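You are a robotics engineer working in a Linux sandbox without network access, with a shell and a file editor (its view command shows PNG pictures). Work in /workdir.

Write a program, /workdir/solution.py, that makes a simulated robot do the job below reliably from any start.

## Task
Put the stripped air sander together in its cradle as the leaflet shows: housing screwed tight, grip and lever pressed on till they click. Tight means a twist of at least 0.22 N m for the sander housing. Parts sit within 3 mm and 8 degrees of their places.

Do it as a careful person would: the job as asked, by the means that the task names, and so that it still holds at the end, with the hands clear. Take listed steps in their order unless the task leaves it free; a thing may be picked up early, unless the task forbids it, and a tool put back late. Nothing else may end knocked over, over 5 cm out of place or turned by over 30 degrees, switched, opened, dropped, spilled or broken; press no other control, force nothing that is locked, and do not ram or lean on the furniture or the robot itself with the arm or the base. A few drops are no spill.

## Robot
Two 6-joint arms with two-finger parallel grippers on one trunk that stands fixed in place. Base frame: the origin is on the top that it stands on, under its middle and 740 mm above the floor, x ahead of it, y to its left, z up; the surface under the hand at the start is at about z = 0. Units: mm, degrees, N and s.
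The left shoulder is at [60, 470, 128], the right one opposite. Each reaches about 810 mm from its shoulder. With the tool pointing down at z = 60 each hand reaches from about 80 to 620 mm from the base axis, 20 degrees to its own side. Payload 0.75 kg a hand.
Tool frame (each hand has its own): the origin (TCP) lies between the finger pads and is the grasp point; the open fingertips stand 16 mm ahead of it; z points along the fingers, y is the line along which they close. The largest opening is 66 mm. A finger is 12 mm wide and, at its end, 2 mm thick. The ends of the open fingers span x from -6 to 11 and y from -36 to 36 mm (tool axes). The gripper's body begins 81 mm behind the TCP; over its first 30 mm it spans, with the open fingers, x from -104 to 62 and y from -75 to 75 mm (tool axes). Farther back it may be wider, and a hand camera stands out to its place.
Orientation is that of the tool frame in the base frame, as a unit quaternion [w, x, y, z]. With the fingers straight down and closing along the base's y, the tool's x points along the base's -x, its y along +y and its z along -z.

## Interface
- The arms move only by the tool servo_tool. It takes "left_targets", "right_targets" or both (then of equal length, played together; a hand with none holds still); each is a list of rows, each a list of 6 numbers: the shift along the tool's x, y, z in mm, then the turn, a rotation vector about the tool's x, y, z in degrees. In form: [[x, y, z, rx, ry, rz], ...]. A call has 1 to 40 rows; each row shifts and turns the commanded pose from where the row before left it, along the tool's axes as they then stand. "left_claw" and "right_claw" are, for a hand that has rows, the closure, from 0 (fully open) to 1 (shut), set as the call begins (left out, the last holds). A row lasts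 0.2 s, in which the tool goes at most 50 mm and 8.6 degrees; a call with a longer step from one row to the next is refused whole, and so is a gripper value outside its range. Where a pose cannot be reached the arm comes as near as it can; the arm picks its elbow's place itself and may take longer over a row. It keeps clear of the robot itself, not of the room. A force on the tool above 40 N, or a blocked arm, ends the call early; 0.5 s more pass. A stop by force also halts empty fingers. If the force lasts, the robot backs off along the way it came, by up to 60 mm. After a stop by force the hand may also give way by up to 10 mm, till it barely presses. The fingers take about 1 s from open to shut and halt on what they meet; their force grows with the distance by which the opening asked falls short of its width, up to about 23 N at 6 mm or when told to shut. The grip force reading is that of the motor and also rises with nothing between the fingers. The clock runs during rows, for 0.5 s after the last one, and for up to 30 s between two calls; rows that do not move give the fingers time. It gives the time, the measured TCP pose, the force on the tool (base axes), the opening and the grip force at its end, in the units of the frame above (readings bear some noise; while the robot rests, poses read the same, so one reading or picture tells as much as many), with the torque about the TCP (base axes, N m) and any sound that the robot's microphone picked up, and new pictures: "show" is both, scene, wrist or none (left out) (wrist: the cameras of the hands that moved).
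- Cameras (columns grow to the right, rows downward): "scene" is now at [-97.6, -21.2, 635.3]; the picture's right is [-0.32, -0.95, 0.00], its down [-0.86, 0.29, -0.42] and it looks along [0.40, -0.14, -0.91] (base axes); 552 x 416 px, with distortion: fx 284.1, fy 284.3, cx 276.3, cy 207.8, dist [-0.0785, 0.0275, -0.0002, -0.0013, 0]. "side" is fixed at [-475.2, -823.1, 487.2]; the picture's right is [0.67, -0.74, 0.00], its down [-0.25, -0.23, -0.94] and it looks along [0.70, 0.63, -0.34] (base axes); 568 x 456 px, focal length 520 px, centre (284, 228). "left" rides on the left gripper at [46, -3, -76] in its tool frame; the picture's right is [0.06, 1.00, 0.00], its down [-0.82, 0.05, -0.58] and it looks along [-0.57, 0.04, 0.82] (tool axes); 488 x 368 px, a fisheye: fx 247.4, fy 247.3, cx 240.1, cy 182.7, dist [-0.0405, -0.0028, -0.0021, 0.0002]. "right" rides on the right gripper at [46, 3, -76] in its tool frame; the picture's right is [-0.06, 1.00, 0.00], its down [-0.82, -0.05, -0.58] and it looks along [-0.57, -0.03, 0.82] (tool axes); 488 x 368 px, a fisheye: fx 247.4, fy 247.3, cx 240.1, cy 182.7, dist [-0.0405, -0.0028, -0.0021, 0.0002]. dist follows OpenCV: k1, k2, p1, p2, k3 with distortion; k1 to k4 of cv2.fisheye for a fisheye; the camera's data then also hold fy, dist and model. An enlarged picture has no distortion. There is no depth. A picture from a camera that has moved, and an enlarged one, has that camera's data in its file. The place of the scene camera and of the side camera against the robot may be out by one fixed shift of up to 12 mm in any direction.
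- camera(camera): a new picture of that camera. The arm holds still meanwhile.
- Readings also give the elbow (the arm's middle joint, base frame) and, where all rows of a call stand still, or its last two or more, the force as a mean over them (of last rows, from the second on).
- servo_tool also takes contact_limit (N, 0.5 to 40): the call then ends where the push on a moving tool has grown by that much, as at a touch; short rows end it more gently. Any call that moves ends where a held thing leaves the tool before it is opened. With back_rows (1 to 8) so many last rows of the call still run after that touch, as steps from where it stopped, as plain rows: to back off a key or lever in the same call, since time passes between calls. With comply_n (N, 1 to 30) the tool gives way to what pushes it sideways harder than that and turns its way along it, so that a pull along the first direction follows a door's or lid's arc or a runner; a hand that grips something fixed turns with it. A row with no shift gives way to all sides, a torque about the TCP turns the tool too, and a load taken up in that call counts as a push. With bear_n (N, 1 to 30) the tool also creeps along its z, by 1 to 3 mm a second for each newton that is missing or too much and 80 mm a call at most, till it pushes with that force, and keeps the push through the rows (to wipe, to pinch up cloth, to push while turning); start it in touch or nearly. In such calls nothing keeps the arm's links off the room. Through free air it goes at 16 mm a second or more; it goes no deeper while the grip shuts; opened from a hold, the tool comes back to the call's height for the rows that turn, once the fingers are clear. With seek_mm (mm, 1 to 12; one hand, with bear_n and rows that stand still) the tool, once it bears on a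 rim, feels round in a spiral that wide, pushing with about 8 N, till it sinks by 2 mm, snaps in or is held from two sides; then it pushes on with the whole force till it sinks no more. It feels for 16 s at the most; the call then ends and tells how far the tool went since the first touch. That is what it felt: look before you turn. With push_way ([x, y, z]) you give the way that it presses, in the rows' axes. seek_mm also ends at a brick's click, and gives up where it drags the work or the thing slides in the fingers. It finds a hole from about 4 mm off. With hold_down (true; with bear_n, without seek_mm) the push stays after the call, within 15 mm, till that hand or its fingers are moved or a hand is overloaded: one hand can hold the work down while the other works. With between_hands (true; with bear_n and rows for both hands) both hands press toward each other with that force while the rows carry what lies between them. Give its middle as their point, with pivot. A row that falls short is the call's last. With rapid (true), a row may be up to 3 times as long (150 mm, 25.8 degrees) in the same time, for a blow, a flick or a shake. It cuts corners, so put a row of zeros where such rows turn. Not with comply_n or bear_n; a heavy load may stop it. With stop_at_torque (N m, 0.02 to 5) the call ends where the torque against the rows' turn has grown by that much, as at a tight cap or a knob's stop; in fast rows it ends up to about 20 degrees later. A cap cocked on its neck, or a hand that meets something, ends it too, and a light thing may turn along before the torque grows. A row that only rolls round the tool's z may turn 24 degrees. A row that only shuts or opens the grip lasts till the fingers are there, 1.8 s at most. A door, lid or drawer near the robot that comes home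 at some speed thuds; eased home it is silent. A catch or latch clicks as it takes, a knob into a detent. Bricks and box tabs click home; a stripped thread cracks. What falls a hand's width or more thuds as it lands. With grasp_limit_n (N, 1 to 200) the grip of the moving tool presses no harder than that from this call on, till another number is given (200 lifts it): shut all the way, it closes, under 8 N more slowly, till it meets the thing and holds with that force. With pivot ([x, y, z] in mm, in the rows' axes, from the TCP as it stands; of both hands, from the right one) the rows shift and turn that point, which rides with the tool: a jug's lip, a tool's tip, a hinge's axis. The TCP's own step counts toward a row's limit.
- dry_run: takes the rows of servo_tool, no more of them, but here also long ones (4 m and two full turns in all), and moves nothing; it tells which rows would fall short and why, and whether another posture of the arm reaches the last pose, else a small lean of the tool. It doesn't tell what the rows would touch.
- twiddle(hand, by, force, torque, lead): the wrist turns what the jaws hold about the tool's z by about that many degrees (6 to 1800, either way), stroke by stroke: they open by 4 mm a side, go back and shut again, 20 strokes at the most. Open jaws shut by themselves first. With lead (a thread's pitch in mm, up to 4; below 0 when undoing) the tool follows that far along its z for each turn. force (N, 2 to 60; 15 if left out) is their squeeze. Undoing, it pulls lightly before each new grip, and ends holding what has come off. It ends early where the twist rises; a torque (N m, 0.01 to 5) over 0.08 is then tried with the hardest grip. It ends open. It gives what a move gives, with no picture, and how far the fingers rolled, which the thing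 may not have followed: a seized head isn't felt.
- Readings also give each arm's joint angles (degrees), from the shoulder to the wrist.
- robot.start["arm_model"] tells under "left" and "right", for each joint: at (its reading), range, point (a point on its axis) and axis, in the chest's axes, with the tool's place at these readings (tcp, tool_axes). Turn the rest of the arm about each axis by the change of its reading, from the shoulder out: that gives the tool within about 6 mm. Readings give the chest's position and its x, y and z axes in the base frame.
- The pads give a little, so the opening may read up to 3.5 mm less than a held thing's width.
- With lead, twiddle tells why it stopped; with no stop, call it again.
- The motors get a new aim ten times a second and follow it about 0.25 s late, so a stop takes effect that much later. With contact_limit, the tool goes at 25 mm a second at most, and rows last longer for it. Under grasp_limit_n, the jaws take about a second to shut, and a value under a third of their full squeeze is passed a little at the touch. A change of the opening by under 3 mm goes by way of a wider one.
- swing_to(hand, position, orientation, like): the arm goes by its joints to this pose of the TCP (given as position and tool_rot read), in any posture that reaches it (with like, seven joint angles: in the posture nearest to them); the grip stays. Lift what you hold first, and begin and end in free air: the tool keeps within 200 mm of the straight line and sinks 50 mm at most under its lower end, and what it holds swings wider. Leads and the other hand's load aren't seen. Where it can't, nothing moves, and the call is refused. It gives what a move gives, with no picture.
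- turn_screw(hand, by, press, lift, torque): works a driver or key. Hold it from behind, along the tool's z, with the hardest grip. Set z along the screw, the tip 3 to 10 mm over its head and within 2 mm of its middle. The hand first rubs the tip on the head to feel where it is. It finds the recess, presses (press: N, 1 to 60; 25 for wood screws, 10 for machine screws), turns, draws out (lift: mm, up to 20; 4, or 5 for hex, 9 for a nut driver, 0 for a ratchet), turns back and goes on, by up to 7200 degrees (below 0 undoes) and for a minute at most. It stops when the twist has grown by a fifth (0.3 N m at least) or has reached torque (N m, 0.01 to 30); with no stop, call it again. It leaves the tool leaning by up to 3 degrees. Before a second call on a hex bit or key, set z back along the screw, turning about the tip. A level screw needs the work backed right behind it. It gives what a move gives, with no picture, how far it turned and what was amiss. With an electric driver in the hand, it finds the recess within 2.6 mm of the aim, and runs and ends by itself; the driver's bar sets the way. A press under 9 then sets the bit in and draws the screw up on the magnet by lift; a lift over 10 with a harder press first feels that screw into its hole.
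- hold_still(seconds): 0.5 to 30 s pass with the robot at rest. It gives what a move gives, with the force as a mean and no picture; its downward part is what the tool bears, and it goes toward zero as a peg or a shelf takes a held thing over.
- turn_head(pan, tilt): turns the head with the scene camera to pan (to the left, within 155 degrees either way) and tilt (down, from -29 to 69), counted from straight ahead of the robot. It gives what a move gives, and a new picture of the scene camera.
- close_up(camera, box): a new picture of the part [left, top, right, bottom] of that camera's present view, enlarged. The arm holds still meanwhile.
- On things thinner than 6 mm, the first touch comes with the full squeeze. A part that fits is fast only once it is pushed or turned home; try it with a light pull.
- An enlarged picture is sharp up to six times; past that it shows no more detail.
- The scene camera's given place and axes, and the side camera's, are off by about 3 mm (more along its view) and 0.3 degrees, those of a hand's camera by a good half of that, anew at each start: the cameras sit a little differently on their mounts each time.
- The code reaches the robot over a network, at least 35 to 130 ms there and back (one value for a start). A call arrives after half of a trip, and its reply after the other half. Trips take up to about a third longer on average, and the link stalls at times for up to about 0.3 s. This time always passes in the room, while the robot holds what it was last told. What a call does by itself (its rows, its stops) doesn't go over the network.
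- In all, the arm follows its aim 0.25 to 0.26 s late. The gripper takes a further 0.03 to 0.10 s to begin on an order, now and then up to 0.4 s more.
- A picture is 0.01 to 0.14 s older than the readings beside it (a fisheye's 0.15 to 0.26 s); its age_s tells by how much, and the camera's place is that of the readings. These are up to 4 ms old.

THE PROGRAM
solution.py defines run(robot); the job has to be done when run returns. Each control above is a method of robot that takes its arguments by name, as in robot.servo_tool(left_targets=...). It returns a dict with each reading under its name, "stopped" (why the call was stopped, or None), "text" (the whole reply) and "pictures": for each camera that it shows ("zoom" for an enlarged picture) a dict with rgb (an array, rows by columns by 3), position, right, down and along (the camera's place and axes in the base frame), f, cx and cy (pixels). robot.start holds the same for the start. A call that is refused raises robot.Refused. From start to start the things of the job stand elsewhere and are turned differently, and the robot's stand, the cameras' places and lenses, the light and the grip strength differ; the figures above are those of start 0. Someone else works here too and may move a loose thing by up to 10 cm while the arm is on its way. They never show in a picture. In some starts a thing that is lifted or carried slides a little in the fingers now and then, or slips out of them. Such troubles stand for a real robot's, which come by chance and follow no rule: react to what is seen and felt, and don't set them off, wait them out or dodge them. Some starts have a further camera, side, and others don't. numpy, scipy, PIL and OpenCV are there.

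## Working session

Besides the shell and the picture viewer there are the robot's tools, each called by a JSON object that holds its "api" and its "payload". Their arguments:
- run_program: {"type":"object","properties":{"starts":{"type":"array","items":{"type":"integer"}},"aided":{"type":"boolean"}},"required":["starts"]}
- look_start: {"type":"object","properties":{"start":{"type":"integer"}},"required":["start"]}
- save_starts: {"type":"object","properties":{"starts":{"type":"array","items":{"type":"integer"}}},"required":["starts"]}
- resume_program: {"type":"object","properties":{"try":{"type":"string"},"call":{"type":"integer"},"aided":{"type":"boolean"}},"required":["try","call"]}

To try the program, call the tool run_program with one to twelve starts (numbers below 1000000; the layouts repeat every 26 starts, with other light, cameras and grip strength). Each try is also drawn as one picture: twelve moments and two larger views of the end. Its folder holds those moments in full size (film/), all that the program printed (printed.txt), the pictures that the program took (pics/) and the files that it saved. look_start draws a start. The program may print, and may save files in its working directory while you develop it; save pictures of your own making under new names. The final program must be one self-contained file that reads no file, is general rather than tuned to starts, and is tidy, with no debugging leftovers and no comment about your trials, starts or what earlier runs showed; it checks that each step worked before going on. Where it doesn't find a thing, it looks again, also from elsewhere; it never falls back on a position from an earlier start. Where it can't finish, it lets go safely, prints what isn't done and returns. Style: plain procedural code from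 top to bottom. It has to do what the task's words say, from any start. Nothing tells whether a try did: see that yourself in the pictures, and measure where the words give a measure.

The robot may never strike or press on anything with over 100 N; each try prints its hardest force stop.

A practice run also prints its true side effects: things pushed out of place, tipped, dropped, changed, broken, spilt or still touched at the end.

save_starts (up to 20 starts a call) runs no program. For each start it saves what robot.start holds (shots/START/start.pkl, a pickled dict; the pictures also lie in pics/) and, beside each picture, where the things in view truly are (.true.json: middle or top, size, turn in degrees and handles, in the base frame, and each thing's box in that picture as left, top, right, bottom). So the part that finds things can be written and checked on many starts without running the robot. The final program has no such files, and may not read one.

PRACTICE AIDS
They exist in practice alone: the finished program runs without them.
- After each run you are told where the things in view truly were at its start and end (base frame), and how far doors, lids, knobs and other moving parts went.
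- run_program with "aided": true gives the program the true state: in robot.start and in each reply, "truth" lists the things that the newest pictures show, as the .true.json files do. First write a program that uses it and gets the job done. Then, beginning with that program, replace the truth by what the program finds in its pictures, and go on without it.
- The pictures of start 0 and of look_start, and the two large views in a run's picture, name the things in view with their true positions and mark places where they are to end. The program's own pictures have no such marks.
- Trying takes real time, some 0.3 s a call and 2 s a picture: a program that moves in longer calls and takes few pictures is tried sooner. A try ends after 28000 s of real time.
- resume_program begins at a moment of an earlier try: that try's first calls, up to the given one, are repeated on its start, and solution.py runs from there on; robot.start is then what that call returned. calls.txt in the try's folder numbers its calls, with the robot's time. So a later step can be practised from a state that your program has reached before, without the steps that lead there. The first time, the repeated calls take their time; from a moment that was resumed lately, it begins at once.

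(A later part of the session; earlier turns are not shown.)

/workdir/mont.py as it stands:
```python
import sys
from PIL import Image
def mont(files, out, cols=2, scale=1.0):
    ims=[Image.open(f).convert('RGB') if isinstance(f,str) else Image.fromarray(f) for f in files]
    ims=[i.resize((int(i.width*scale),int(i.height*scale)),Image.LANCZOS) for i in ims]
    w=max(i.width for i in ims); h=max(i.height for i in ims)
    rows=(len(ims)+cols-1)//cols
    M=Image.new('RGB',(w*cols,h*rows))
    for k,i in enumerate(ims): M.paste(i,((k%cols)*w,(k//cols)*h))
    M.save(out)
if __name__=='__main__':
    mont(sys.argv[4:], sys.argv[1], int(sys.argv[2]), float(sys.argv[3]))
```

{"api": "run_program", "payload": {"starts": [25,175,182,183,184,185,186,187,188,189,190,191]}}

```text
start 25: the program ran to its end; ended at 1013 s after 675 calls; force stops 0; side effects: none; picture: runs/050_start25/film.png
truly, at the start (base frame, mm): ball bearing middle [283.0, 147.0, 22.0], turned -63.0 degrees; ball bearing middle [247.0, 219.0, 22.0], turned -63.0 degrees; bronze end plate middle [211.0, 290.0, 23.0], turned -33.0 degrees; motor cylinder middle [318.0, 254.0, 29.0], turned -38.0 degrees; slotted rotor middle [354.0, 183.0, 29.0], turned -53.0 degrees; bronze end plate middle [283.0, 326.0, 23.0], turned -103.0 degrees; rotor vane middle [132.0, -102.0, 21.0], turned -102.0 degrees; rotor vane middle [125.0, -134.0, 21.0], turned -102.0 degrees; rotor vane middle [119.0, -165.0, 21.0], turned -102.0 degrees; rotor vane middle [112.0, -196.0, 21.0], turned -102.0 degrees; rotor vane middle [106.0, -228.0, 21.0], turned -102.0 degrees; sander housing middle [307.0, -213.0, 32.0], turned -95.0 degrees; palm grip middle [323.0, -464.0, 24.0], turned -107.0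 degrees; paddle lever middle [258.0, -443.0, 36.0], turned -107.0 degrees; sander foot middle [270.0, -38.0, 47.0], turned -90.0 degrees; lever rest middle [294.0, -455.0, 28.0], turned -107.0 degrees
truly, at the end (base frame, mm): ball bearing middle [269.0, -51.0, 88.0], turned -74.0 degrees; ball bearing middle [269.0, -51.0, 48.0], turned -78.0 degrees; bronze end plate middle [269.0, -51.0, 53.0], turned -90.0 degrees; motor cylinder middle [270.0, -51.0, 68.0], turned -91.0 degrees; slotted rotor middle [270.0, -51.0, 68.0], turned -90.0 degrees; bronze end plate middle [269.0, -51.0, 84.0], turned -90.0 degrees; rotor vane middle [270.0, -38.0, 68.0], turned -91.0 degrees; sander housing middle [268.0, -79.0, 72.0], turned -92.0 degrees; palm grip middle [269.0, -51.0, 108.0], turned 4.0 degrees; paddle lever middle [269.0, -71.0, 100.0], turned -92.0 degrees; lever rest middle [294.0, -455.0, 28.0], turned -107.0 degrees; leaflet middle [525.0, -449.0, 133.0], turned -83.0 degrees; motor parts board middle [283.0, 237.0, 9.0], turned -63.0 degrees
The sander is assembled.

start 175: the program ran to its end; ended at 1107 s after 757 calls; force stops 0; side effects: none; picture: runs/050_start175/film.png
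truly, at the start (base frame, mm): ball bearing middle [202.0, 89.0, 22.0], turned -112.0 degrees; ball bearing middle [231.0, 163.0, 22.0], turned -112.0 degrees; bronze end plate middle [261.0, 237.0, 23.0], turned -82.0 degrees; motor cylinder middle [305.0, 133.0, 29.0], turned -87.0 degrees; slotted rotor middle [276.0, 59.0, 29.0], turned -102.0 degrees; bronze end plate middle [335.0, 208.0, 23.0], turned -152.0 degrees; rotor vane middle [79.0, -242.0, 21.0], turned -91.0 degrees; rotor vane middle [79.0, -274.0, 21.0], turned -91.0 degrees; sander housing middle [342.0, -317.0, 32.0], turned -65.0 degrees; palm grip middle [254.0, -496.0, 24.0], turned -79.0 degrees; paddle lever middle [201.0, -502.0, 24.0], turned -86.0 degrees; leaflet middle [602.0, -420.0, 133.0], turned -90.0 degrees; lever rest middle [224.0, -502.0, 28.0], turned -78.0 degrees; motor parts board middle [268.0, 148.0, 9.0], turned -112.0 degrees; sander foot middle [270.0, -87.0, 47.0], turned -90.0 degrees
truly, at the end (base frame, mm): ball bearing middle [269.0, -101.0, 48.0], turned -114.0 degrees; ball bearing middle [269.0, -101.0, 88.0], turned -120.0 degrees; bronze end plate middle [269.0, -101.0, 53.0], turned -91.0 degrees; motor cylinder middle [269.0, -101.0, 68.0], turned -90.0 degrees; slotted rotor middle [269.0, -101.0, 68.0], turned -93.0 degrees; bronze end plate middle [269.0, -100.0, 84.0], turned -91.0 degrees; rotor vane middle [283.0, -97.0, 68.0], turned -167.0 degrees; rotor vane middle [270.0, -89.0, 68.0], turned -92.0 degrees; sander housing middle [268.0, -129.0, 72.0], turned -92.0 degrees; palm grip middle [269.0, -101.0, 108.0], turned -60.0 degrees; paddle lever middle [268.0, -121.0, 100.0], turned -92.0 degrees; lever rest middle [224.0, -502.0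, 28.0], turned -78.0 degrees; leaflet middle [602.0, -420.0, 133.0], turned -90.0 degrees; motor parts board middle [268.0, 148.0, 9.0], turned -112.0 degrees
housing: the housing is no longer where it was
The sander is assembled.

start 182: the program ran to its end; ended at 930 s after 660 calls; force stops 0; side effects: none; picture: runs/050_start182/film.png
truly, at the start (base frame, mm): ball bearing middle [185.0, 88.0, 22.0], turned -105.0 degrees; ball bearing middle [206.0, 165.0, 22.0], turned -105.0 degrees; bronze end plate middle [226.0, 242.0, 23.0], turned -75.0 degrees; motor cylinder middle [283.0, 145.0, 29.0], turned -80.0 degrees; slotted rotor middle [262.0, 67.0, 29.0], turned -95.0 degrees; bronze end plate middle [303.0, 222.0, 23.0], turned -145.0 degrees; rotor vane middle [94.0, -171.0, 21.0], turned -122.0 degrees; rotor vane middle [77.0, -198.0, 21.0], turned -122.0 degrees; rotor vane middle [60.0, -225.0, 21.0], turned -122.0 degrees; rotor vane middle [43.0, -252.0, 21.0], turned -122.0 degrees; sander housing middle [336.0, -309.0, 32.0], turned -68.0 degrees; palm grip middle [340.0, -458.0, 24.0], turned -84.0 degrees; paddle lever middle [272.0, -464.0, 36.0], turned -84.0 degrees; lever rest middle [310.0, -461.0, 28.0], turned -84.0 degrees; leaflet middle [550.0, -410.0, 133.0], turned -100.0 degrees; motor parts board middle [244.0, 155.0, 9.0], turned -105.0 degrees
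truly, at the end (base frame, mm): ball bearing middle [219.0, -101.0, 48.0], turned -106.0 degrees; ball bearing middle [219.0, -101.0, 88.0], turned -114.0 degrees; bronze end plate middle [219.0, -101.0, 53.0], turned -91.0 degrees; motor cylinder middle [219.0, -101.0, 68.0], turned -90.0 degrees; slotted rotor middle [219.0, -101.0, 68.0], turned -91.0 degrees; bronze end plate middle [219.0, -101.0, 84.0], turned -90.0 degrees; sander housing middle [218.0, -129.0, 72.0], turned -93.0 degrees; palm grip middle [219.0, -101.0, 108.0], turned -54.0 degrees; paddle lever middle [218.0, -121.0, 100.0], turned -92.0 degrees; lever rest middle [308.0, -461.0, 28.0], turned -85.0 degrees; leaflet middle [550.0, -410.0, 133.0], turned -100.0 degrees; motor parts board middle [244.0, 155.0, 9.0], turned -105.0 degrees
The sander is assembled.

start 183: the program ran to its end; ended at 923 s after 650 calls; force stops 0; side effects: none; picture: runs/050_start183/film.png
truly, at the start (base frame, mm): ball bearing middle [279.0, 75.0, 22.0], turned -77.0 degrees; ball bearing middle [262.0, 153.0, 22.0], turned -77.0 degrees; bronze end plate middle [244.0, 231.0, 23.0], turned -47.0 degrees; motor cylinder middle [340.0, 170.0, 29.0], turned -52.0 degrees; slotted rotor middle [357.0, 92.0, 29.0], turned -67.0 degrees; bronze end plate middle [322.0, 248.0, 23.0], turned -117.0 degrees; rotor vane middle [89.0, -231.0, 21.0], turned -86.0 degrees; rotor vane middle [91.0, -263.0, 21.0], turned -86.0 degrees; rotor vane middle [93.0, -295.0, 21.0], turned -86.0 degrees; rotor vane middle [96.0, -327.0, 21.0], turned -86.0 degrees; rotor vane middle [98.0, -359.0, 21.0], turned -86.0 degrees; sander housing middle [359.0, -322.0, 32.0], turned -59.0 degrees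; palm grip middle [304.0, -483.0, 24.0], turned -88.0 degrees; paddle lever middle [236.0, -484.0, 36.0], turned -88.0 degrees; motor parts board middle [301.0, 161.0, 9.0], turned -77.0 degrees; lever rest middle [274.0, -484.0, 28.0], turned -88.0 degrees
truly, at the end (base frame, mm): ball bearing middle [270.0, -101.0, 88.0], turned -85.0 degrees; ball bearing middle [269.0, -101.0, 48.0], turned -91.0 degrees; bronze end plate middle [269.0, -100.0, 53.0], turned -91.0 degrees; motor cylinder middle [268.0, -101.0, 68.0], turned -86.0 degrees; slotted rotor middle [269.0, -101.0, 68.0], turned -94.0 degrees; bronze end plate middle [270.0, -101.0, 84.0], turned -91.0 degrees; sander housing middle [269.0, -129.0, 72.0], turned -90.0 degrees; palm grip middle [269.0, -101.0, 108.0], turned -60.0 degrees; paddle lever middle [269.0, -121.0, 100.0], turned -90.0 degrees; lever rest middle [273.0, -484.0, 28.0], turned -89.0 degrees; leaflet middle [593.0, -389.0, 133.0], turned -104.0 degrees; motor parts board middle [300.0, 161.0, 9.0], turned -77.0 degrees; vane holder middle [91.0, -266.0, 9.0], turned -85.0 degrees
The sander is assembled.

start 184: the program ran to its end; ended at 943 s after 663 calls; force stops 0; side effects: none; picture: runs/050_start184/film.png
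truly, at the start (base frame, mm): ball bearing middle [243.0, 101.0, 22.0], turned -101.0 degrees; ball bearing middle [258.0, 180.0, 22.0], turned -101.0 degrees; bronze end plate middle [273.0, 258.0, 23.0], turned -71.0 degrees; motor cylinder middle [337.0, 165.0, 29.0], turned -76.0 degrees; slotted rotor middle [322.0, 86.0, 29.0], turned -91.0 degrees; bronze end plate middle [352.0, 243.0, 23.0], turned -141.0 degrees; rotor vane middle [210.0, -234.0, 21.0], turned -99.0 degrees; rotor vane middle [205.0, -266.0, 21.0], turned -99.0 degrees; rotor vane middle [201.0, -298.0, 21.0], turned -99.0 degrees; rotor vane middle [196.0, -329.0, 21.0], turned -99.0 degrees; rotor vane middle [191.0, -361.0, 21.0], turned -99.0 degrees; sander housing middle [397.0, -249.0, 32.0], turned -112.0 degrees; palm grip middle [404.0, -448.0, 24.0], turned -78.0 degrees; paddle lever middle [338.0, -461.0, 36.0], turned -78.0 degrees; lever rest middle [375.0, -454.0, 28.0], turned -78.0 degrees; leaflet middle [583.0, -495.0, 133.0], turned -83.0 degrees
truly, at the end (base frame, mm): ball bearing middle [270.0, -100.0, 88.0], turned -108.0 degrees; ball bearing middle [269.0, -100.0, 48.0], turned -116.0 degrees; bronze end plate middle [269.0, -100.0, 53.0], turned -92.0 degrees; motor cylinder middle [269.0, -101.0, 68.0], turned -89.0 degrees; slotted rotor middle [270.0, -100.0, 68.0], turned -97.0 degrees; bronze end plate middle [269.0, -100.0, 84.0], turned -91.0 degrees; rotor vane middle [272.0, -87.0, 68.0], turned -97.0 degrees; sander housing middle [268.0, -128.0, 72.0], turned -93.0 degrees; palm grip middle [269.0, -100.0, 108.0], turned -59.0 degrees; paddle lever middle [268.0, -120.0, 100.0], turned -93.0 degrees; lever rest middle [374.0, -454.0, 28.0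], turned -79.0 degrees; leaflet middle [583.0, -495.0, 133.0], turned -83.0 degrees; vane holder middle [199.0, -301.0, 9.0], turned -98.0 degrees; motor parts board middle [297.0, 172.0, 9.0], turned -101.0 degrees
cylinder: the cylinder has slipped out of the fingers
The sander is assembled.

start 185: the program ran to its end; ended at 1064 s after 721 calls; force stops 0; side effects: none; picture: runs/050_start185/film.png
truly, at the start (base frame, mm): ball bearing middle [243.0, 112.0, 22.0], turned -96.0 degrees; ball bearing middle [252.0, 192.0, 22.0], turned -96.0 degrees; bronze end plate middle [260.0, 271.0, 23.0], turned -66.0 degrees; motor cylinder middle [331.0, 183.0, 29.0], turned -71.0 degrees; slotted rotor middle [323.0, 104.0, 29.0], turned -86.0 degrees; bronze end plate middle [340.0, 263.0, 23.0], turned -136.0 degrees; rotor vane middle [150.0, -73.0, 21.0], turned -119.0 degrees; rotor vane middle [134.0, -101.0, 21.0], turned -119.0 degrees; rotor vane middle [119.0, -129.0, 21.0], turned -119.0 degrees; rotor vane middle [103.0, -157.0, 21.0], turned -119.0 degrees; rotor vane middle [87.0, -185.0, 21.0], turned -119.0 degrees; sander housing middle [329.0, -291.0, 32.0], turned -94.0 degrees; palm grip middle [303.0, -441.0, 24.0], turned -70.0 degrees; paddle lever middle [239.0, -464.0, 36.0], turned -70.0 degrees; sander foot middle [270.0, -38.0, 47.0], turned -90.0 degrees; motor parts board middle [292.0, 188.0, 9.0], turned -96.0 degrees
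truly, at the end (base frame, mm): ball bearing middle [269.0, -51.0, 88.0], turned -102.0 degrees; ball bearing middle [269.0, -51.0, 48.0], turned -110.0 degrees; bronze end plate middle [269.0, -50.0, 53.0], turned -90.0 degrees; motor cylinder middle [268.0, -51.0, 68.0], turned -86.0 degrees; slotted rotor middle [269.0, -51.0, 68.0], turned -94.0 degrees; bronze end plate middle [270.0, -51.0, 84.0], turned -91.0 degrees; rotor vane middle [261.0, -60.0, 68.0], turned -126.0 degrees; rotor vane middle [281.0, -48.0, 68.0], turned -165.0 degrees; rotor vane middle [270.0, -38.0, 68.0], turned -93.0 degrees; sander housing middle [269.0, -79.0, 72.0], turned -90.0 degrees; palm grip middle [269.0, -51.0, 108.0], turned -57.0 degrees; paddle lever middle [269.0, -71.0, 100.0], turned -90.0 degrees; lever rest middle [274.0, -451.0, 28.0], turned -69.0 degrees; leaflet middle [539.0, -390.0, 133.0], turned -87.0 degrees; motor parts board middle [292.0, 188.0, 9.0], turned -96.0 degrees
housing: the housing is no longer where it was
The sander is assembled.

start 186: the program ran to its end; ended at 1091 s after 732 calls; force stops 0; side effects: none; picture: runs/050_start186/film.png
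truly, at the start (base frame, mm): ball bearing middle [284.0, 137.0, 22.0], turned -80.0 degrees; ball bearing middle [270.0, 216.0, 22.0], turned -80.0 degrees; bronze end plate middle [256.0, 295.0, 23.0], turned -50.0 degrees; motor cylinder middle [349.0, 230.0, 29.0], turned -55.0 degrees; slotted rotor middle [363.0, 151.0, 29.0], turned -70.0 degrees; bronze end plate middle [335.0, 309.0, 23.0], turned -120.0 degrees; rotor vane middle [178.0, -194.0, 21.0], turned -96.0 degrees; rotor vane middle [175.0, -226.0, 21.0], turned -96.0 degrees; rotor vane middle [172.0, -258.0, 21.0], turned -96.0 degrees; rotor vane middle [168.0, -289.0, 21.0], turned -96.0 degrees; rotor vane middle [165.0, -321.0, 21.0], turned -96.0 degrees; sander housing middle [313.0, -280.0, 32.0], turned -84.0 degrees; palm grip middle [280.0, -482.0, 24.0], turned -125.0 degrees; paddle lever middle [225.0, -443.0, 36.0], turned -125.0 degrees; sander foot middle [270.0, -37.0, 47.0], turned -90.0 degrees; motor parts board middle [310.0, 223.0, 9.0], turned -80.0 degrees
truly, at the end (base frame, mm): ball bearing middle [269.0, -51.0, 88.0], turned -92.0 degrees; ball bearing middle [269.0, -51.0, 48.0], turned -98.0 degrees; bronze end plate middle [270.0, -51.0, 53.0], turned -92.0 degrees; motor cylinder middle [268.0, -51.0, 68.0], turned -88.0 degrees; slotted rotor middle [269.0, -51.0, 68.0], turned -94.0 degrees; bronze end plate middle [269.0, -51.0, 84.0], turned -89.0 degrees; rotor vane middle [261.0, -61.0, 68.0], turned -128.0 degrees; rotor vane middle [275.0, -60.0, 68.0], turned 122.0 degrees; rotor vane middle [258.0, -46.0, 68.0], turned -22.0 degrees; rotor vane middle [280.0, -48.0, 68.0], turned -166.0 degrees; rotor vane middle [270.0, -39.0, 68.0], turned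 -95.0 degrees; sander housing middle [269.0, -79.0, 72.0], turned -91.0 degrees; palm grip middle [269.0, -51.0, 108.0], turned 5.0 degrees; paddle lever middle [269.0, -71.0, 100.0], turned -91.0 degrees; lever rest middle [289.0, -466.0, 28.0], turned -125.0 degrees; leaflet middle [513.0, -427.0, 133.0], turned -98.0 degrees
housing: the housing is no longer where it was
The sander is assembled.

start 187: the program ran to its end; ended at 1246 s after 871 calls; force stops 0; side effects: none; picture: runs/050_start187/film.png
truly, at the start (base frame, mm): ball bearing middle [236.0, 114.0, 22.0], turned -110.0 degrees; ball bearing middle [264.0, 189.0, 22.0], turned -110.0 degrees; bronze end plate middle [292.0, 264.0, 23.0], turned -80.0 degrees; motor cylinder middle [339.0, 161.0, 29.0], turned -85.0 degrees; slotted rotor middle [311.0, 86.0, 29.0], turned -100.0 degrees; bronze end plate middle [367.0, 236.0, 23.0], turned -150.0 degrees; rotor vane middle [271.0, -219.0, 21.0], turned -110.0 degrees; rotor vane middle [260.0, -249.0, 21.0], turned -110.0 degrees; rotor vane middle [250.0, -279.0, 21.0], turned -110.0 degrees; rotor vane middle [239.0, -309.0, 21.0], turned -110.0 degrees; rotor vane middle [228.0, -339.0, 21.0], turned -110.0 degrees; sander housing middle [361.0, -199.0, 32.0], turned -75.0 degrees; palm grip middle [296.0, -464.0, 24.0], turned -94.0 degrees; paddle lever middle [228.0, -459.0, 36.0], turned -94.0 degrees; sander foot middle [220.0, -87.0, 47.0], turned -90.0 degrees; motor parts board middle [301.0, 175.0, 9.0], turned -110.0 degrees
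truly, at the end (base frame, mm): ball bearing middle [220.0, -101.0, 88.0], turned -119.0 degrees; ball bearing middle [219.0, -101.0, 48.0], turned -131.0 degrees; bronze end plate middle [219.0, -101.0, 53.0], turned -91.0 degrees; motor cylinder middle [219.0, -101.0, 68.0], turned -90.0 degrees; slotted rotor middle [219.0, -101.0, 68.0], turned -90.0 degrees; bronze end plate middle [220.0, -100.0, 84.0], turned -91.0 degrees; rotor vane middle [212.0, -111.0, 68.0], turned -128.0 degrees; rotor vane middle [226.0, -110.0, 68.0], turned 128.0 degrees; rotor vane middle [219.0, -88.0, 68.0], turned -93.0 degrees; sander housing middle [219.0, -129.0, 72.0], turned -90.0 degrees; palm grip middle [219.0, -101.0, 108.0], turned 7.0 degrees; paddle lever middle [219.0, -121.0, 100.0], turned -90.0 degrees; lever rest middle [280.0, -465.0, 28.0], turned -94.0 degrees; leaflet middle [528.0, -494.0, 133.0], turned -89.0 degrees; vane holder middle [247.0, -282.0, 9.0], turned -110.0 degrees; motor parts board middle [301.0, 175.0, 9.0], turned -110.0 degrees
lower plate: the lower plate does not go in
lower plate: the lower plate does not go in
The sander is assembled.

start 188: the program ran to its end; ended at 993 s after 681 calls; force stops 0; side effects: none; picture: runs/050_start188/film.png
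truly, at the start (base frame, mm): ball bearing middle [257.0, 164.0, 22.0], turned -91.0 degrees; ball bearing middle [259.0, 244.0, 22.0], turned -91.0 degrees; bronze end plate middle [261.0, 324.0, 23.0], turned -61.0 degrees; motor cylinder middle [339.0, 242.0, 29.0], turned -66.0 degrees; slotted rotor middle [337.0, 162.0, 29.0], turned -81.0 degrees; bronze end plate middle [341.0, 322.0, 23.0], turned -131.0 degrees; rotor vane middle [113.0, -161.0, 21.0], turned -91.0 degrees; rotor vane middle [112.0, -193.0, 21.0], turned -91.0 degrees; rotor vane middle [112.0, -225.0, 21.0], turned -91.0 degrees; rotor vane middle [111.0, -257.0, 21.0], turned -91.0 degrees; rotor vane middle [110.0, -289.0, 21.0], turned -91.0 degrees; sander housing middle [324.0, -268.0, 32.0], turned -90.0 degrees; palm grip middle [324.0, -476.0, 24.0], turned -106.0 degrees; paddle lever middle [259.0, -457.0, 36.0], turned -106.0 degrees; sander foot middle [270.0, -38.0, 47.0], turned -90.0 degrees; motor parts board middle [299.0, 243.0, 9.0], turned -91.0 degrees
truly, at the end (base frame, mm): ball bearing middle [269.0, -51.0, 48.0], turned -103.0 degrees; ball bearing middle [269.0, -51.0, 88.0], turned -110.0 degrees; bronze end plate middle [269.0, -51.0, 53.0], turned -91.0 degrees; motor cylinder middle [269.0, -51.0, 68.0], turned -89.0 degrees; slotted rotor middle [269.0, -51.0, 68.0], turned -91.0 degrees; bronze end plate middle [269.0, -51.0, 84.0], turned -91.0 degrees; sander housing middle [268.0, -79.0, 72.0], turned -93.0 degrees; palm grip middle [269.0, -51.0, 108.0], turned 4.0 degrees; paddle lever middle [268.0, -71.0, 100.0], turned -93.0 degrees; lever rest middle [295.0, -468.0, 28.0], turned -106.0 degrees; motor parts board middle [299.0, 243.0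, 9.0], turned -91.0 degrees; leaflet middle [608.0, -449.0, 133.0], turned -104.0 degrees; vane holder middle [113.0, -228.0, 9.0], turned -91.0 degrees
The sander is assembled.

start 189: the program ran to its end; ended at 985 s after 670 calls; force stops 0; side effects: none; picture: runs/050_start189/film.png
truly, at the start (base frame, mm): ball bearing middle [270.0, 148.0, 22.0], turned -91.0 degrees; ball bearing middle [271.0, 228.0, 22.0], turned -91.0 degrees; bronze end plate middle [273.0, 308.0, 23.0], turned -61.0 degrees; motor cylinder middle [351.0, 226.0, 29.0], turned -66.0 degrees; slotted rotor middle [350.0, 146.0, 29.0], turned -81.0 degrees; bronze end plate middle [353.0, 306.0, 23.0], turned -131.0 degrees; rotor vane middle [113.0, -122.0, 21.0], turned -67.0 degrees; rotor vane middle [126.0, -152.0, 21.0], turned -67.0 degrees; rotor vane middle [138.0, -181.0, 21.0], turned -67.0 degrees; rotor vane middle [150.0, -211.0, 21.0], turned -67.0 degrees; rotor vane middle [162.0, -241.0, 21.0], turned -67.0 degrees; sander housing middle [345.0, -280.0, 32.0], turned -73.0 degrees; palm grip middle [322.0, -436.0, 24.0], turned -65.0 degrees; paddle lever middle [260.0, -464.0, 36.0], turned -65.0 degrees; sander foot middle [270.0, -38.0, 47.0], turned -90.0 degrees; motor parts board middle [311.0, 227.0, 9.0], turned -91.0 degrees
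truly, at the end (base frame, mm): ball bearing middle [269.0, -51.0, 48.0], turned -102.0 degrees; ball bearing middle [269.0, -51.0, 88.0], turned -111.0 degrees; bronze end plate middle [270.0, -51.0, 53.0], turned -90.0 degrees; motor cylinder middle [269.0, -51.0, 68.0], turned -91.0 degrees; slotted rotor middle [270.0, -51.0, 68.0], turned -92.0 degrees; bronze end plate middle [269.0, -51.0, 84.0], turned -90.0 degrees; sander housing middle [270.0, -79.0, 72.0], turned -88.0 degrees; palm grip middle [270.0, -51.0, 108.0], turned -55.0 degrees; paddle lever middle [270.0, -71.0, 100.0], turned -88.0 degrees; lever rest middle [293.0, -450.0, 28.0], turned -66.0 degrees; motor parts board middle [311.0, 227.0, 9.0], turned -91.0 degrees; leaflet middle [594.0, -401.0, 133.0], turned -107.0 degrees; vane holder middle [136.0, -184.0, 9.0], turned -67.0 degrees
The sander is assembled.

start 190: the program ran to its end; ended at 1355 s after 679 calls; force stops 0; side effects: none; picture: runs/050_start190/film.png
truly, at the start (base frame, mm): ball bearing middle [134.0, 99.0, 22.0], turned -76.0 degrees; ball bearing middle [115.0, 177.0, 22.0], turned -76.0 degrees; bronze end plate middle [96.0, 255.0, 23.0], turned -46.0 degrees; motor cylinder middle [193.0, 196.0, 29.0], turned -51.0 degrees; slotted rotor middle [212.0, 118.0, 29.0], turned -66.0 degrees; bronze end plate middle [174.0, 273.0, 23.0], turned -116.0 degrees; rotor vane middle [107.0, -172.0, 21.0], turned -101.0 degrees; rotor vane middle [101.0, -204.0, 21.0], turned -101.0 degrees; rotor vane middle [94.0, -235.0, 21.0], turned -101.0 degrees; rotor vane middle [88.0, -266.0, 21.0], turned -101.0 degrees; rotor vane middle [82.0, -298.0, 21.0], turned -101.0 degrees; sander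 housing middle [357.0, -234.0, 32.0], turned -92.0 degrees; palm grip middle [341.0, -493.0, 24.0], turned -78.0 degrees; paddle lever middle [275.0, -506.0, 36.0], turned -78.0 degrees; lever rest middle [312.0, -499.0, 28.0], turned -78.0 degrees; vane holder middle [94.0, -235.0, 9.0], turned -101.0 degrees
truly, at the end (base frame, mm): ball bearing middle [219.0, -100.0, 88.0], turned -71.0 degrees; ball bearing middle [220.0, -101.0, 48.0], turned -72.0 degrees; bronze end plate middle [220.0, -101.0, 53.0], turned -90.0 degrees; motor cylinder middle [219.0, -101.0, 68.0], turned -90.0 degrees; slotted rotor middle [220.0, -101.0, 68.0], turned -91.0 degrees; bronze end plate middle [219.0, -101.0, 84.0], turned -90.0 degrees; sander housing middle [383.0, -118.0, 24.0], turned -108.0 degrees; palm grip middle [341.0, -493.0, 24.0], turned -78.0 degrees; paddle lever middle [275.0, -506.0, 36.0], turned -78.0 degrees; lever rest middle [312.0, -499.0, 28.0], turned -78.0 degrees; leaflet middle [546.0, -435.0, 133.0], turned -88.0 degrees; motor parts board middle [154.0, 186.0, 9.0], turned -76.0 degrees; vane holder middle [96.0, -239.0, 9.0], turned -101.0 degrees
housing: the part has slipped out of the fingers
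housing: cannot find the housing
housing: cannot find the housing
housing: cannot find the housing
housing: cannot find the housing
housing: cannot find the housing
Not done: housing, tightening the housing, securing the lever, grip, lever rest, lever

start 191: the program ran to its end; ended at 976 s after 696 calls; force stops 0; side effects: none; picture: runs/050_start191/film.png
truly, at the start (base frame, mm): ball bearing middle [199.0, 137.0, 22.0], turned -78.0 degrees; ball bearing middle [181.0, 215.0, 22.0], turned -78.0 degrees; bronze end plate middle [164.0, 293.0, 23.0], turned -48.0 degrees; motor cylinder middle [259.0, 232.0, 29.0], turned -53.0 degrees; slotted rotor middle [277.0, 154.0, 29.0], turned -68.0 degrees; bronze end plate middle [242.0, 311.0, 23.0], turned -118.0 degrees; rotor vane middle [87.0, -106.0, 21.0], turned -63.0 degrees; rotor vane middle [102.0, -135.0, 21.0], turned -63.0 degrees; rotor vane middle [116.0, -163.0, 21.0], turned -63.0 degrees; rotor vane middle [131.0, -192.0, 21.0], turned -63.0 degrees; rotor vane middle [145.0, -220.0, 21.0], turned -63.0 degrees; sander housing middle [288.0, -230.0, 32.0], turned -80.0 degrees; palm grip middle [296.0, -420.0, 24.0], turned -86.0 degrees; paddle lever middle [228.0, -424.0, 36.0], turned -86.0 degrees; sander foot middle [270.0, -38.0, 47.0], turned -90.0 degrees; lever rest middle [266.0, -422.0, 28.0], turned -86.0 degrees
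truly, at the end (base frame, mm): ball bearing middle [269.0, -51.0, 88.0], turned -78.0 degrees; ball bearing middle [269.0, -51.0, 48.0], turned -81.0 degrees; bronze end plate middle [269.0, -51.0, 53.0], turned -91.0 degrees; motor cylinder middle [269.0, -51.0, 68.0], turned -91.0 degrees; slotted rotor middle [269.0, -51.0, 68.0], turned -96.0 degrees; bronze end plate middle [269.0, -51.0, 84.0], turned -91.0 degrees; sander housing middle [268.0, -79.0, 72.0], turned -93.0 degrees; palm grip middle [269.0, -51.0, 108.0], turned -56.0 degrees; paddle lever middle [268.0, -70.0, 99.0], turned -93.0 degrees; leaflet middle [506.0, -447.0, 133.0], turned -103.0 degrees; lever rest middle [282.0, -422.0, 28.0], turned -87.0 degrees; motor parts board middle [220.0, 224.0, 9.0], turned -77.0 degrees
The sander is assembled.
```

```bash
cd /workdir && ls runs/050_start190/film runs/050_start190/pics | head -16 | tr '\n' ' '; grep -n -i -E "left the tool|thud|heard" runs/050_start190/calls.txt | head; sed -n '1,3p' runs/050_start190/calls.txt | cut -c1-200; ls runs/050_start190/pics | grep png | wc -l; python3 mont.py tmp/a.png 2 1.0 runs/050_start190/film/0[6789]*.png
```

```text
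runs/050_start190/film: 00_0s.png 01_48s.png 02_83s.png 03_139s.png 04_219s.png 05_306s.png 06_472s.png 07_615s.png 08_789s.png 09_989s.png 10_1138s.png 11_1355s.png  runs/050_start190/pics: 000_left.json 1 1.1 s swing_to
2 2.5 s swing_to
3 3.6 s turn_head
286
```

View /workdir/runs/050_start190/film.png

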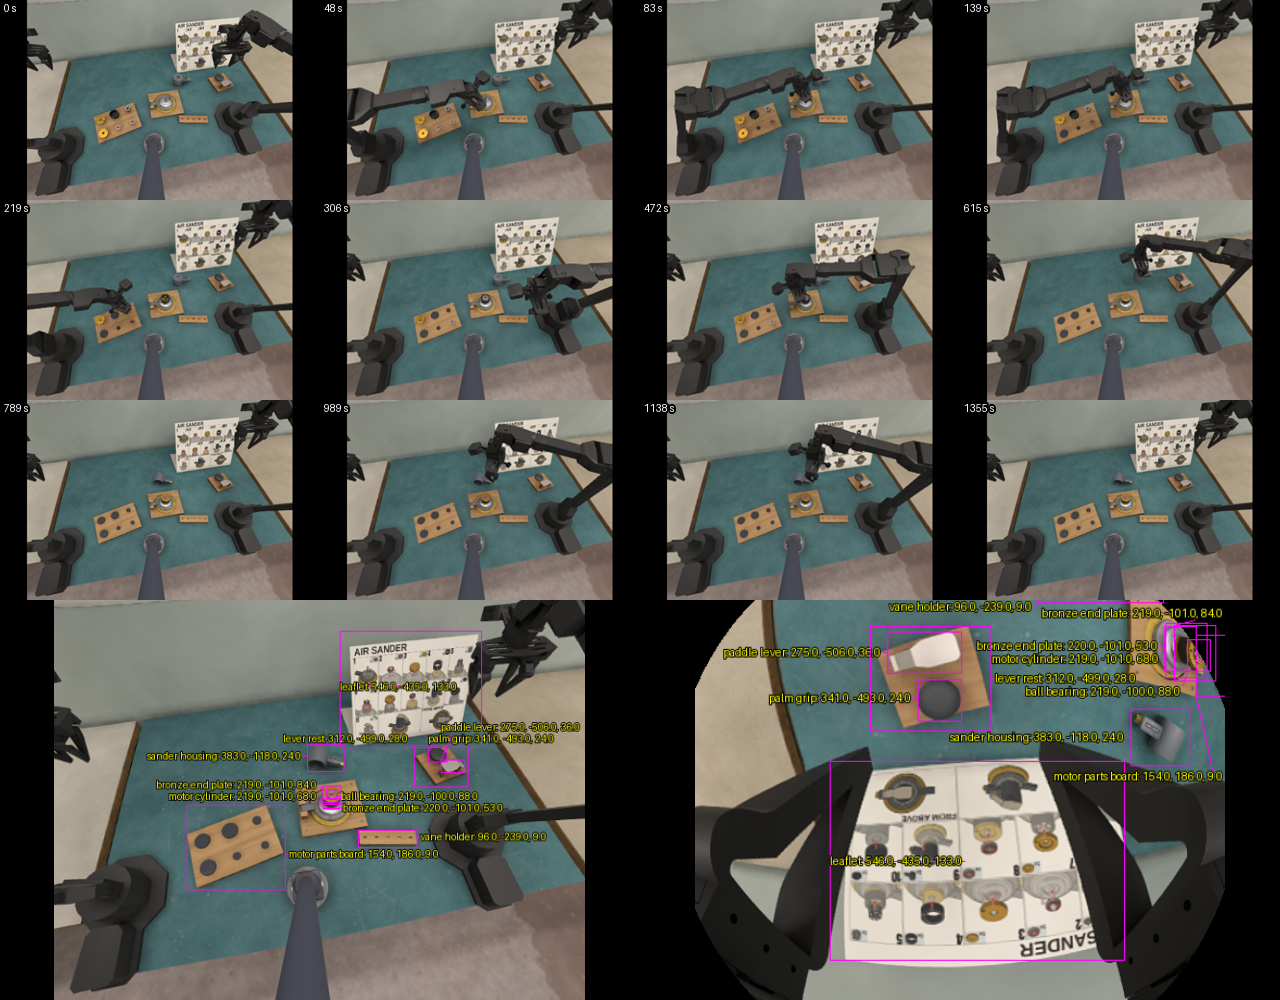

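View /workdir/runs/050_start175/film.png

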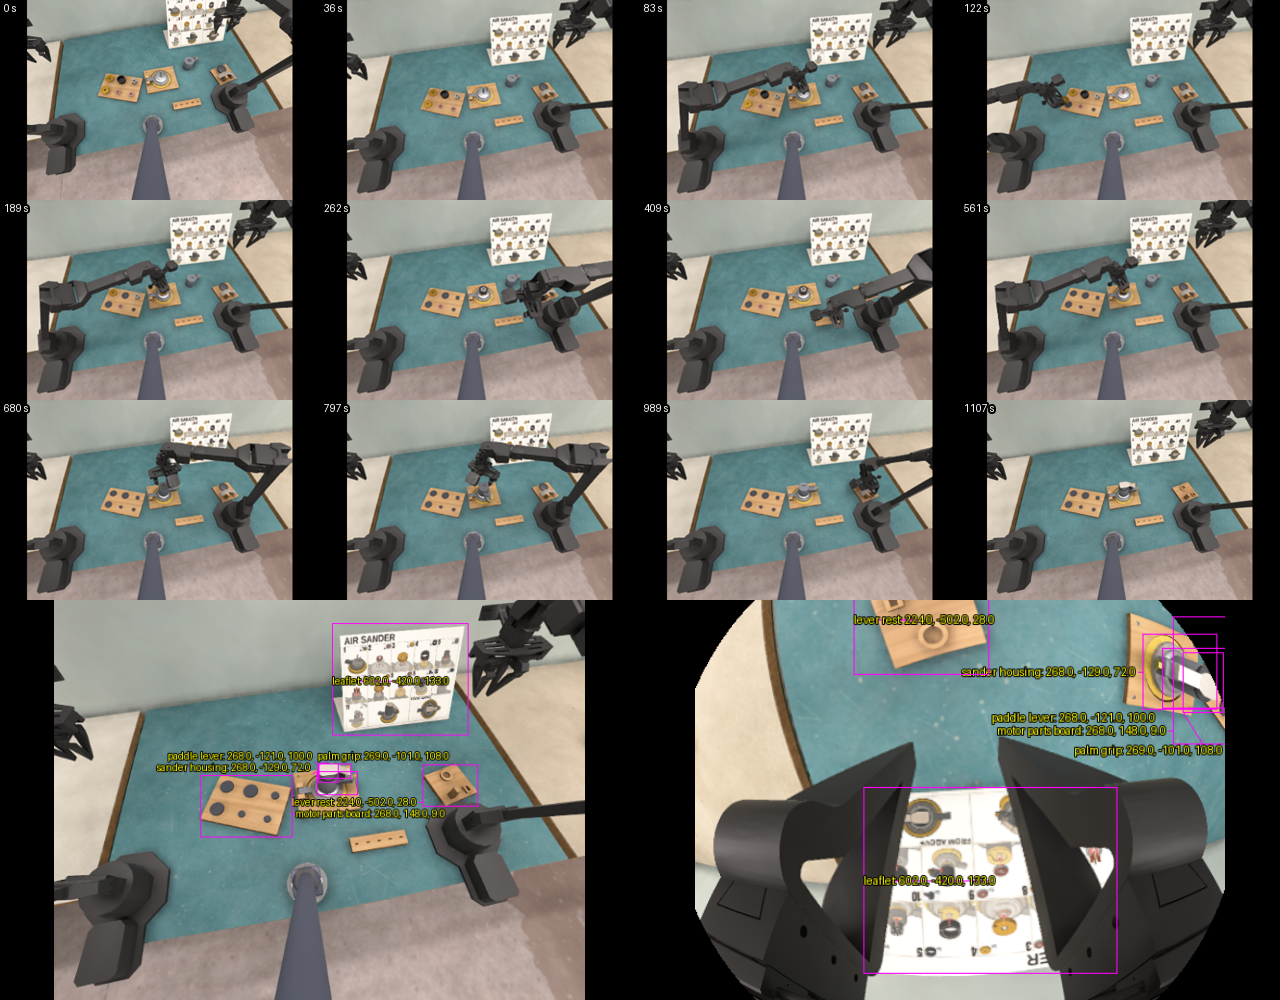

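```bash
cd /workdir && cmp solution.py final_B.py && echo same && wc -l solution.py src/*.py && ls runs | tail -15
```

```text
same
  1612 solution.py
   123 src/a_geom.py
   183 src/b_models.py
   230 src/c_vision.py
   210 src/d_arm.py
    83 src/e_look.py
    48 src/f_survey.py
   492 src/g_parts.py
   243 src/h_job.py
    20 src/t_cal.py
    15 src/t_dry.py
    16 src/t_dry2.py
    16 src/t_ik.py
    10 src/t_pin.py
    15 src/t_sur.py
    30 src/t_top.py
    32 src/t_vane.py
    89 src/x_dev.py
     9 src/x_draw.py
    46 src/y_drop.py
  3522 total
049_start174
049_start71
049_start97
050_start175
050_start182
050_start183
050_start184
050_start185
050_start186
050_start187
050_start188
050_start189
050_start190
050_start191
050_start25
```

```bash
cd /workdir && cat runs/050_start190/printed.txt; echo ----; cat runs/050_start187/printed.txt; echo ----; tail -60 runs/050_start190/calls.txt
```

```text
housing: the part has slipped out of the fingers
housing: cannot find the housing
housing: cannot find the housing
housing: cannot find the housing
housing: cannot find the housing
housing: cannot find the housing
Not done: housing, tightening the housing, securing the lever, grip, lever rest, lever
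----
lower plate: the lower plate does not go in
lower plate: the lower plate does not go in
The sander is assembled.
----
620 1095.9 s camera
621 1096.0 s close_up
622 1102.0 s servo_tool
623 1102.1 s camera
624 1102.2 s close_up
625 1106.6 s servo_tool
626 1106.7 s camera
627 1106.8 s close_up
628 1137.6 s servo_tool
629 1137.7 s camera
630 1137.8 s close_up
631 1169.4 s servo_tool
632 1169.5 s camera
633 1169.6 s close_up
634 1200.7 s servo_tool
635 1201.9 s servo_tool
636 1203.1 s servo_tool
637 1206.1 s servo_tool
638 1206.9 s swing_to
639 1211.5 s servo_tool
640 1211.6 s camera
641 1211.7 s close_up
642 1211.8 s close_up
643 1222.0 s servo_tool
644 1222.8 s swing_to
645 1223.9 s turn_head
646 1224.0 s close_up
647 1224.8 s close_up
648 1225.6 s close_up
649 1226.5 s close_up
650 1227.3 s close_up
651 1228.2 s close_up
652 1228.9 s close_up
653 1229.7 s close_up
654 1235.8 s servo_tool
655 1235.9 s camera
656 1236.0 s close_up
657 1239.8 s servo_tool
658 1239.9 s camera
659 1240.0 s close_up
660 1244.2 s servo_tool
661 1244.3 s camera
662 1244.4 s close_up
663 1250.4 s servo_tool
664 1250.5 s camera
665 1250.5 s close_up
666 1255.0 s servo_tool
667 1255.1 s camera
668 1255.2 s close_up
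669 1286.0 s servo_tool
670 1286.1 s camera
671 1286.2 s close_up
672 1317.8 s servo_tool
673 1317.9 s camera
674 1318.0 s close_up
675 1349.0 s servo_tool
676 1350.2 s servo_tool
677 1351.4 s servo_tool
678 1354.4 s servo_tool
679 1355.2 s swing_to
```

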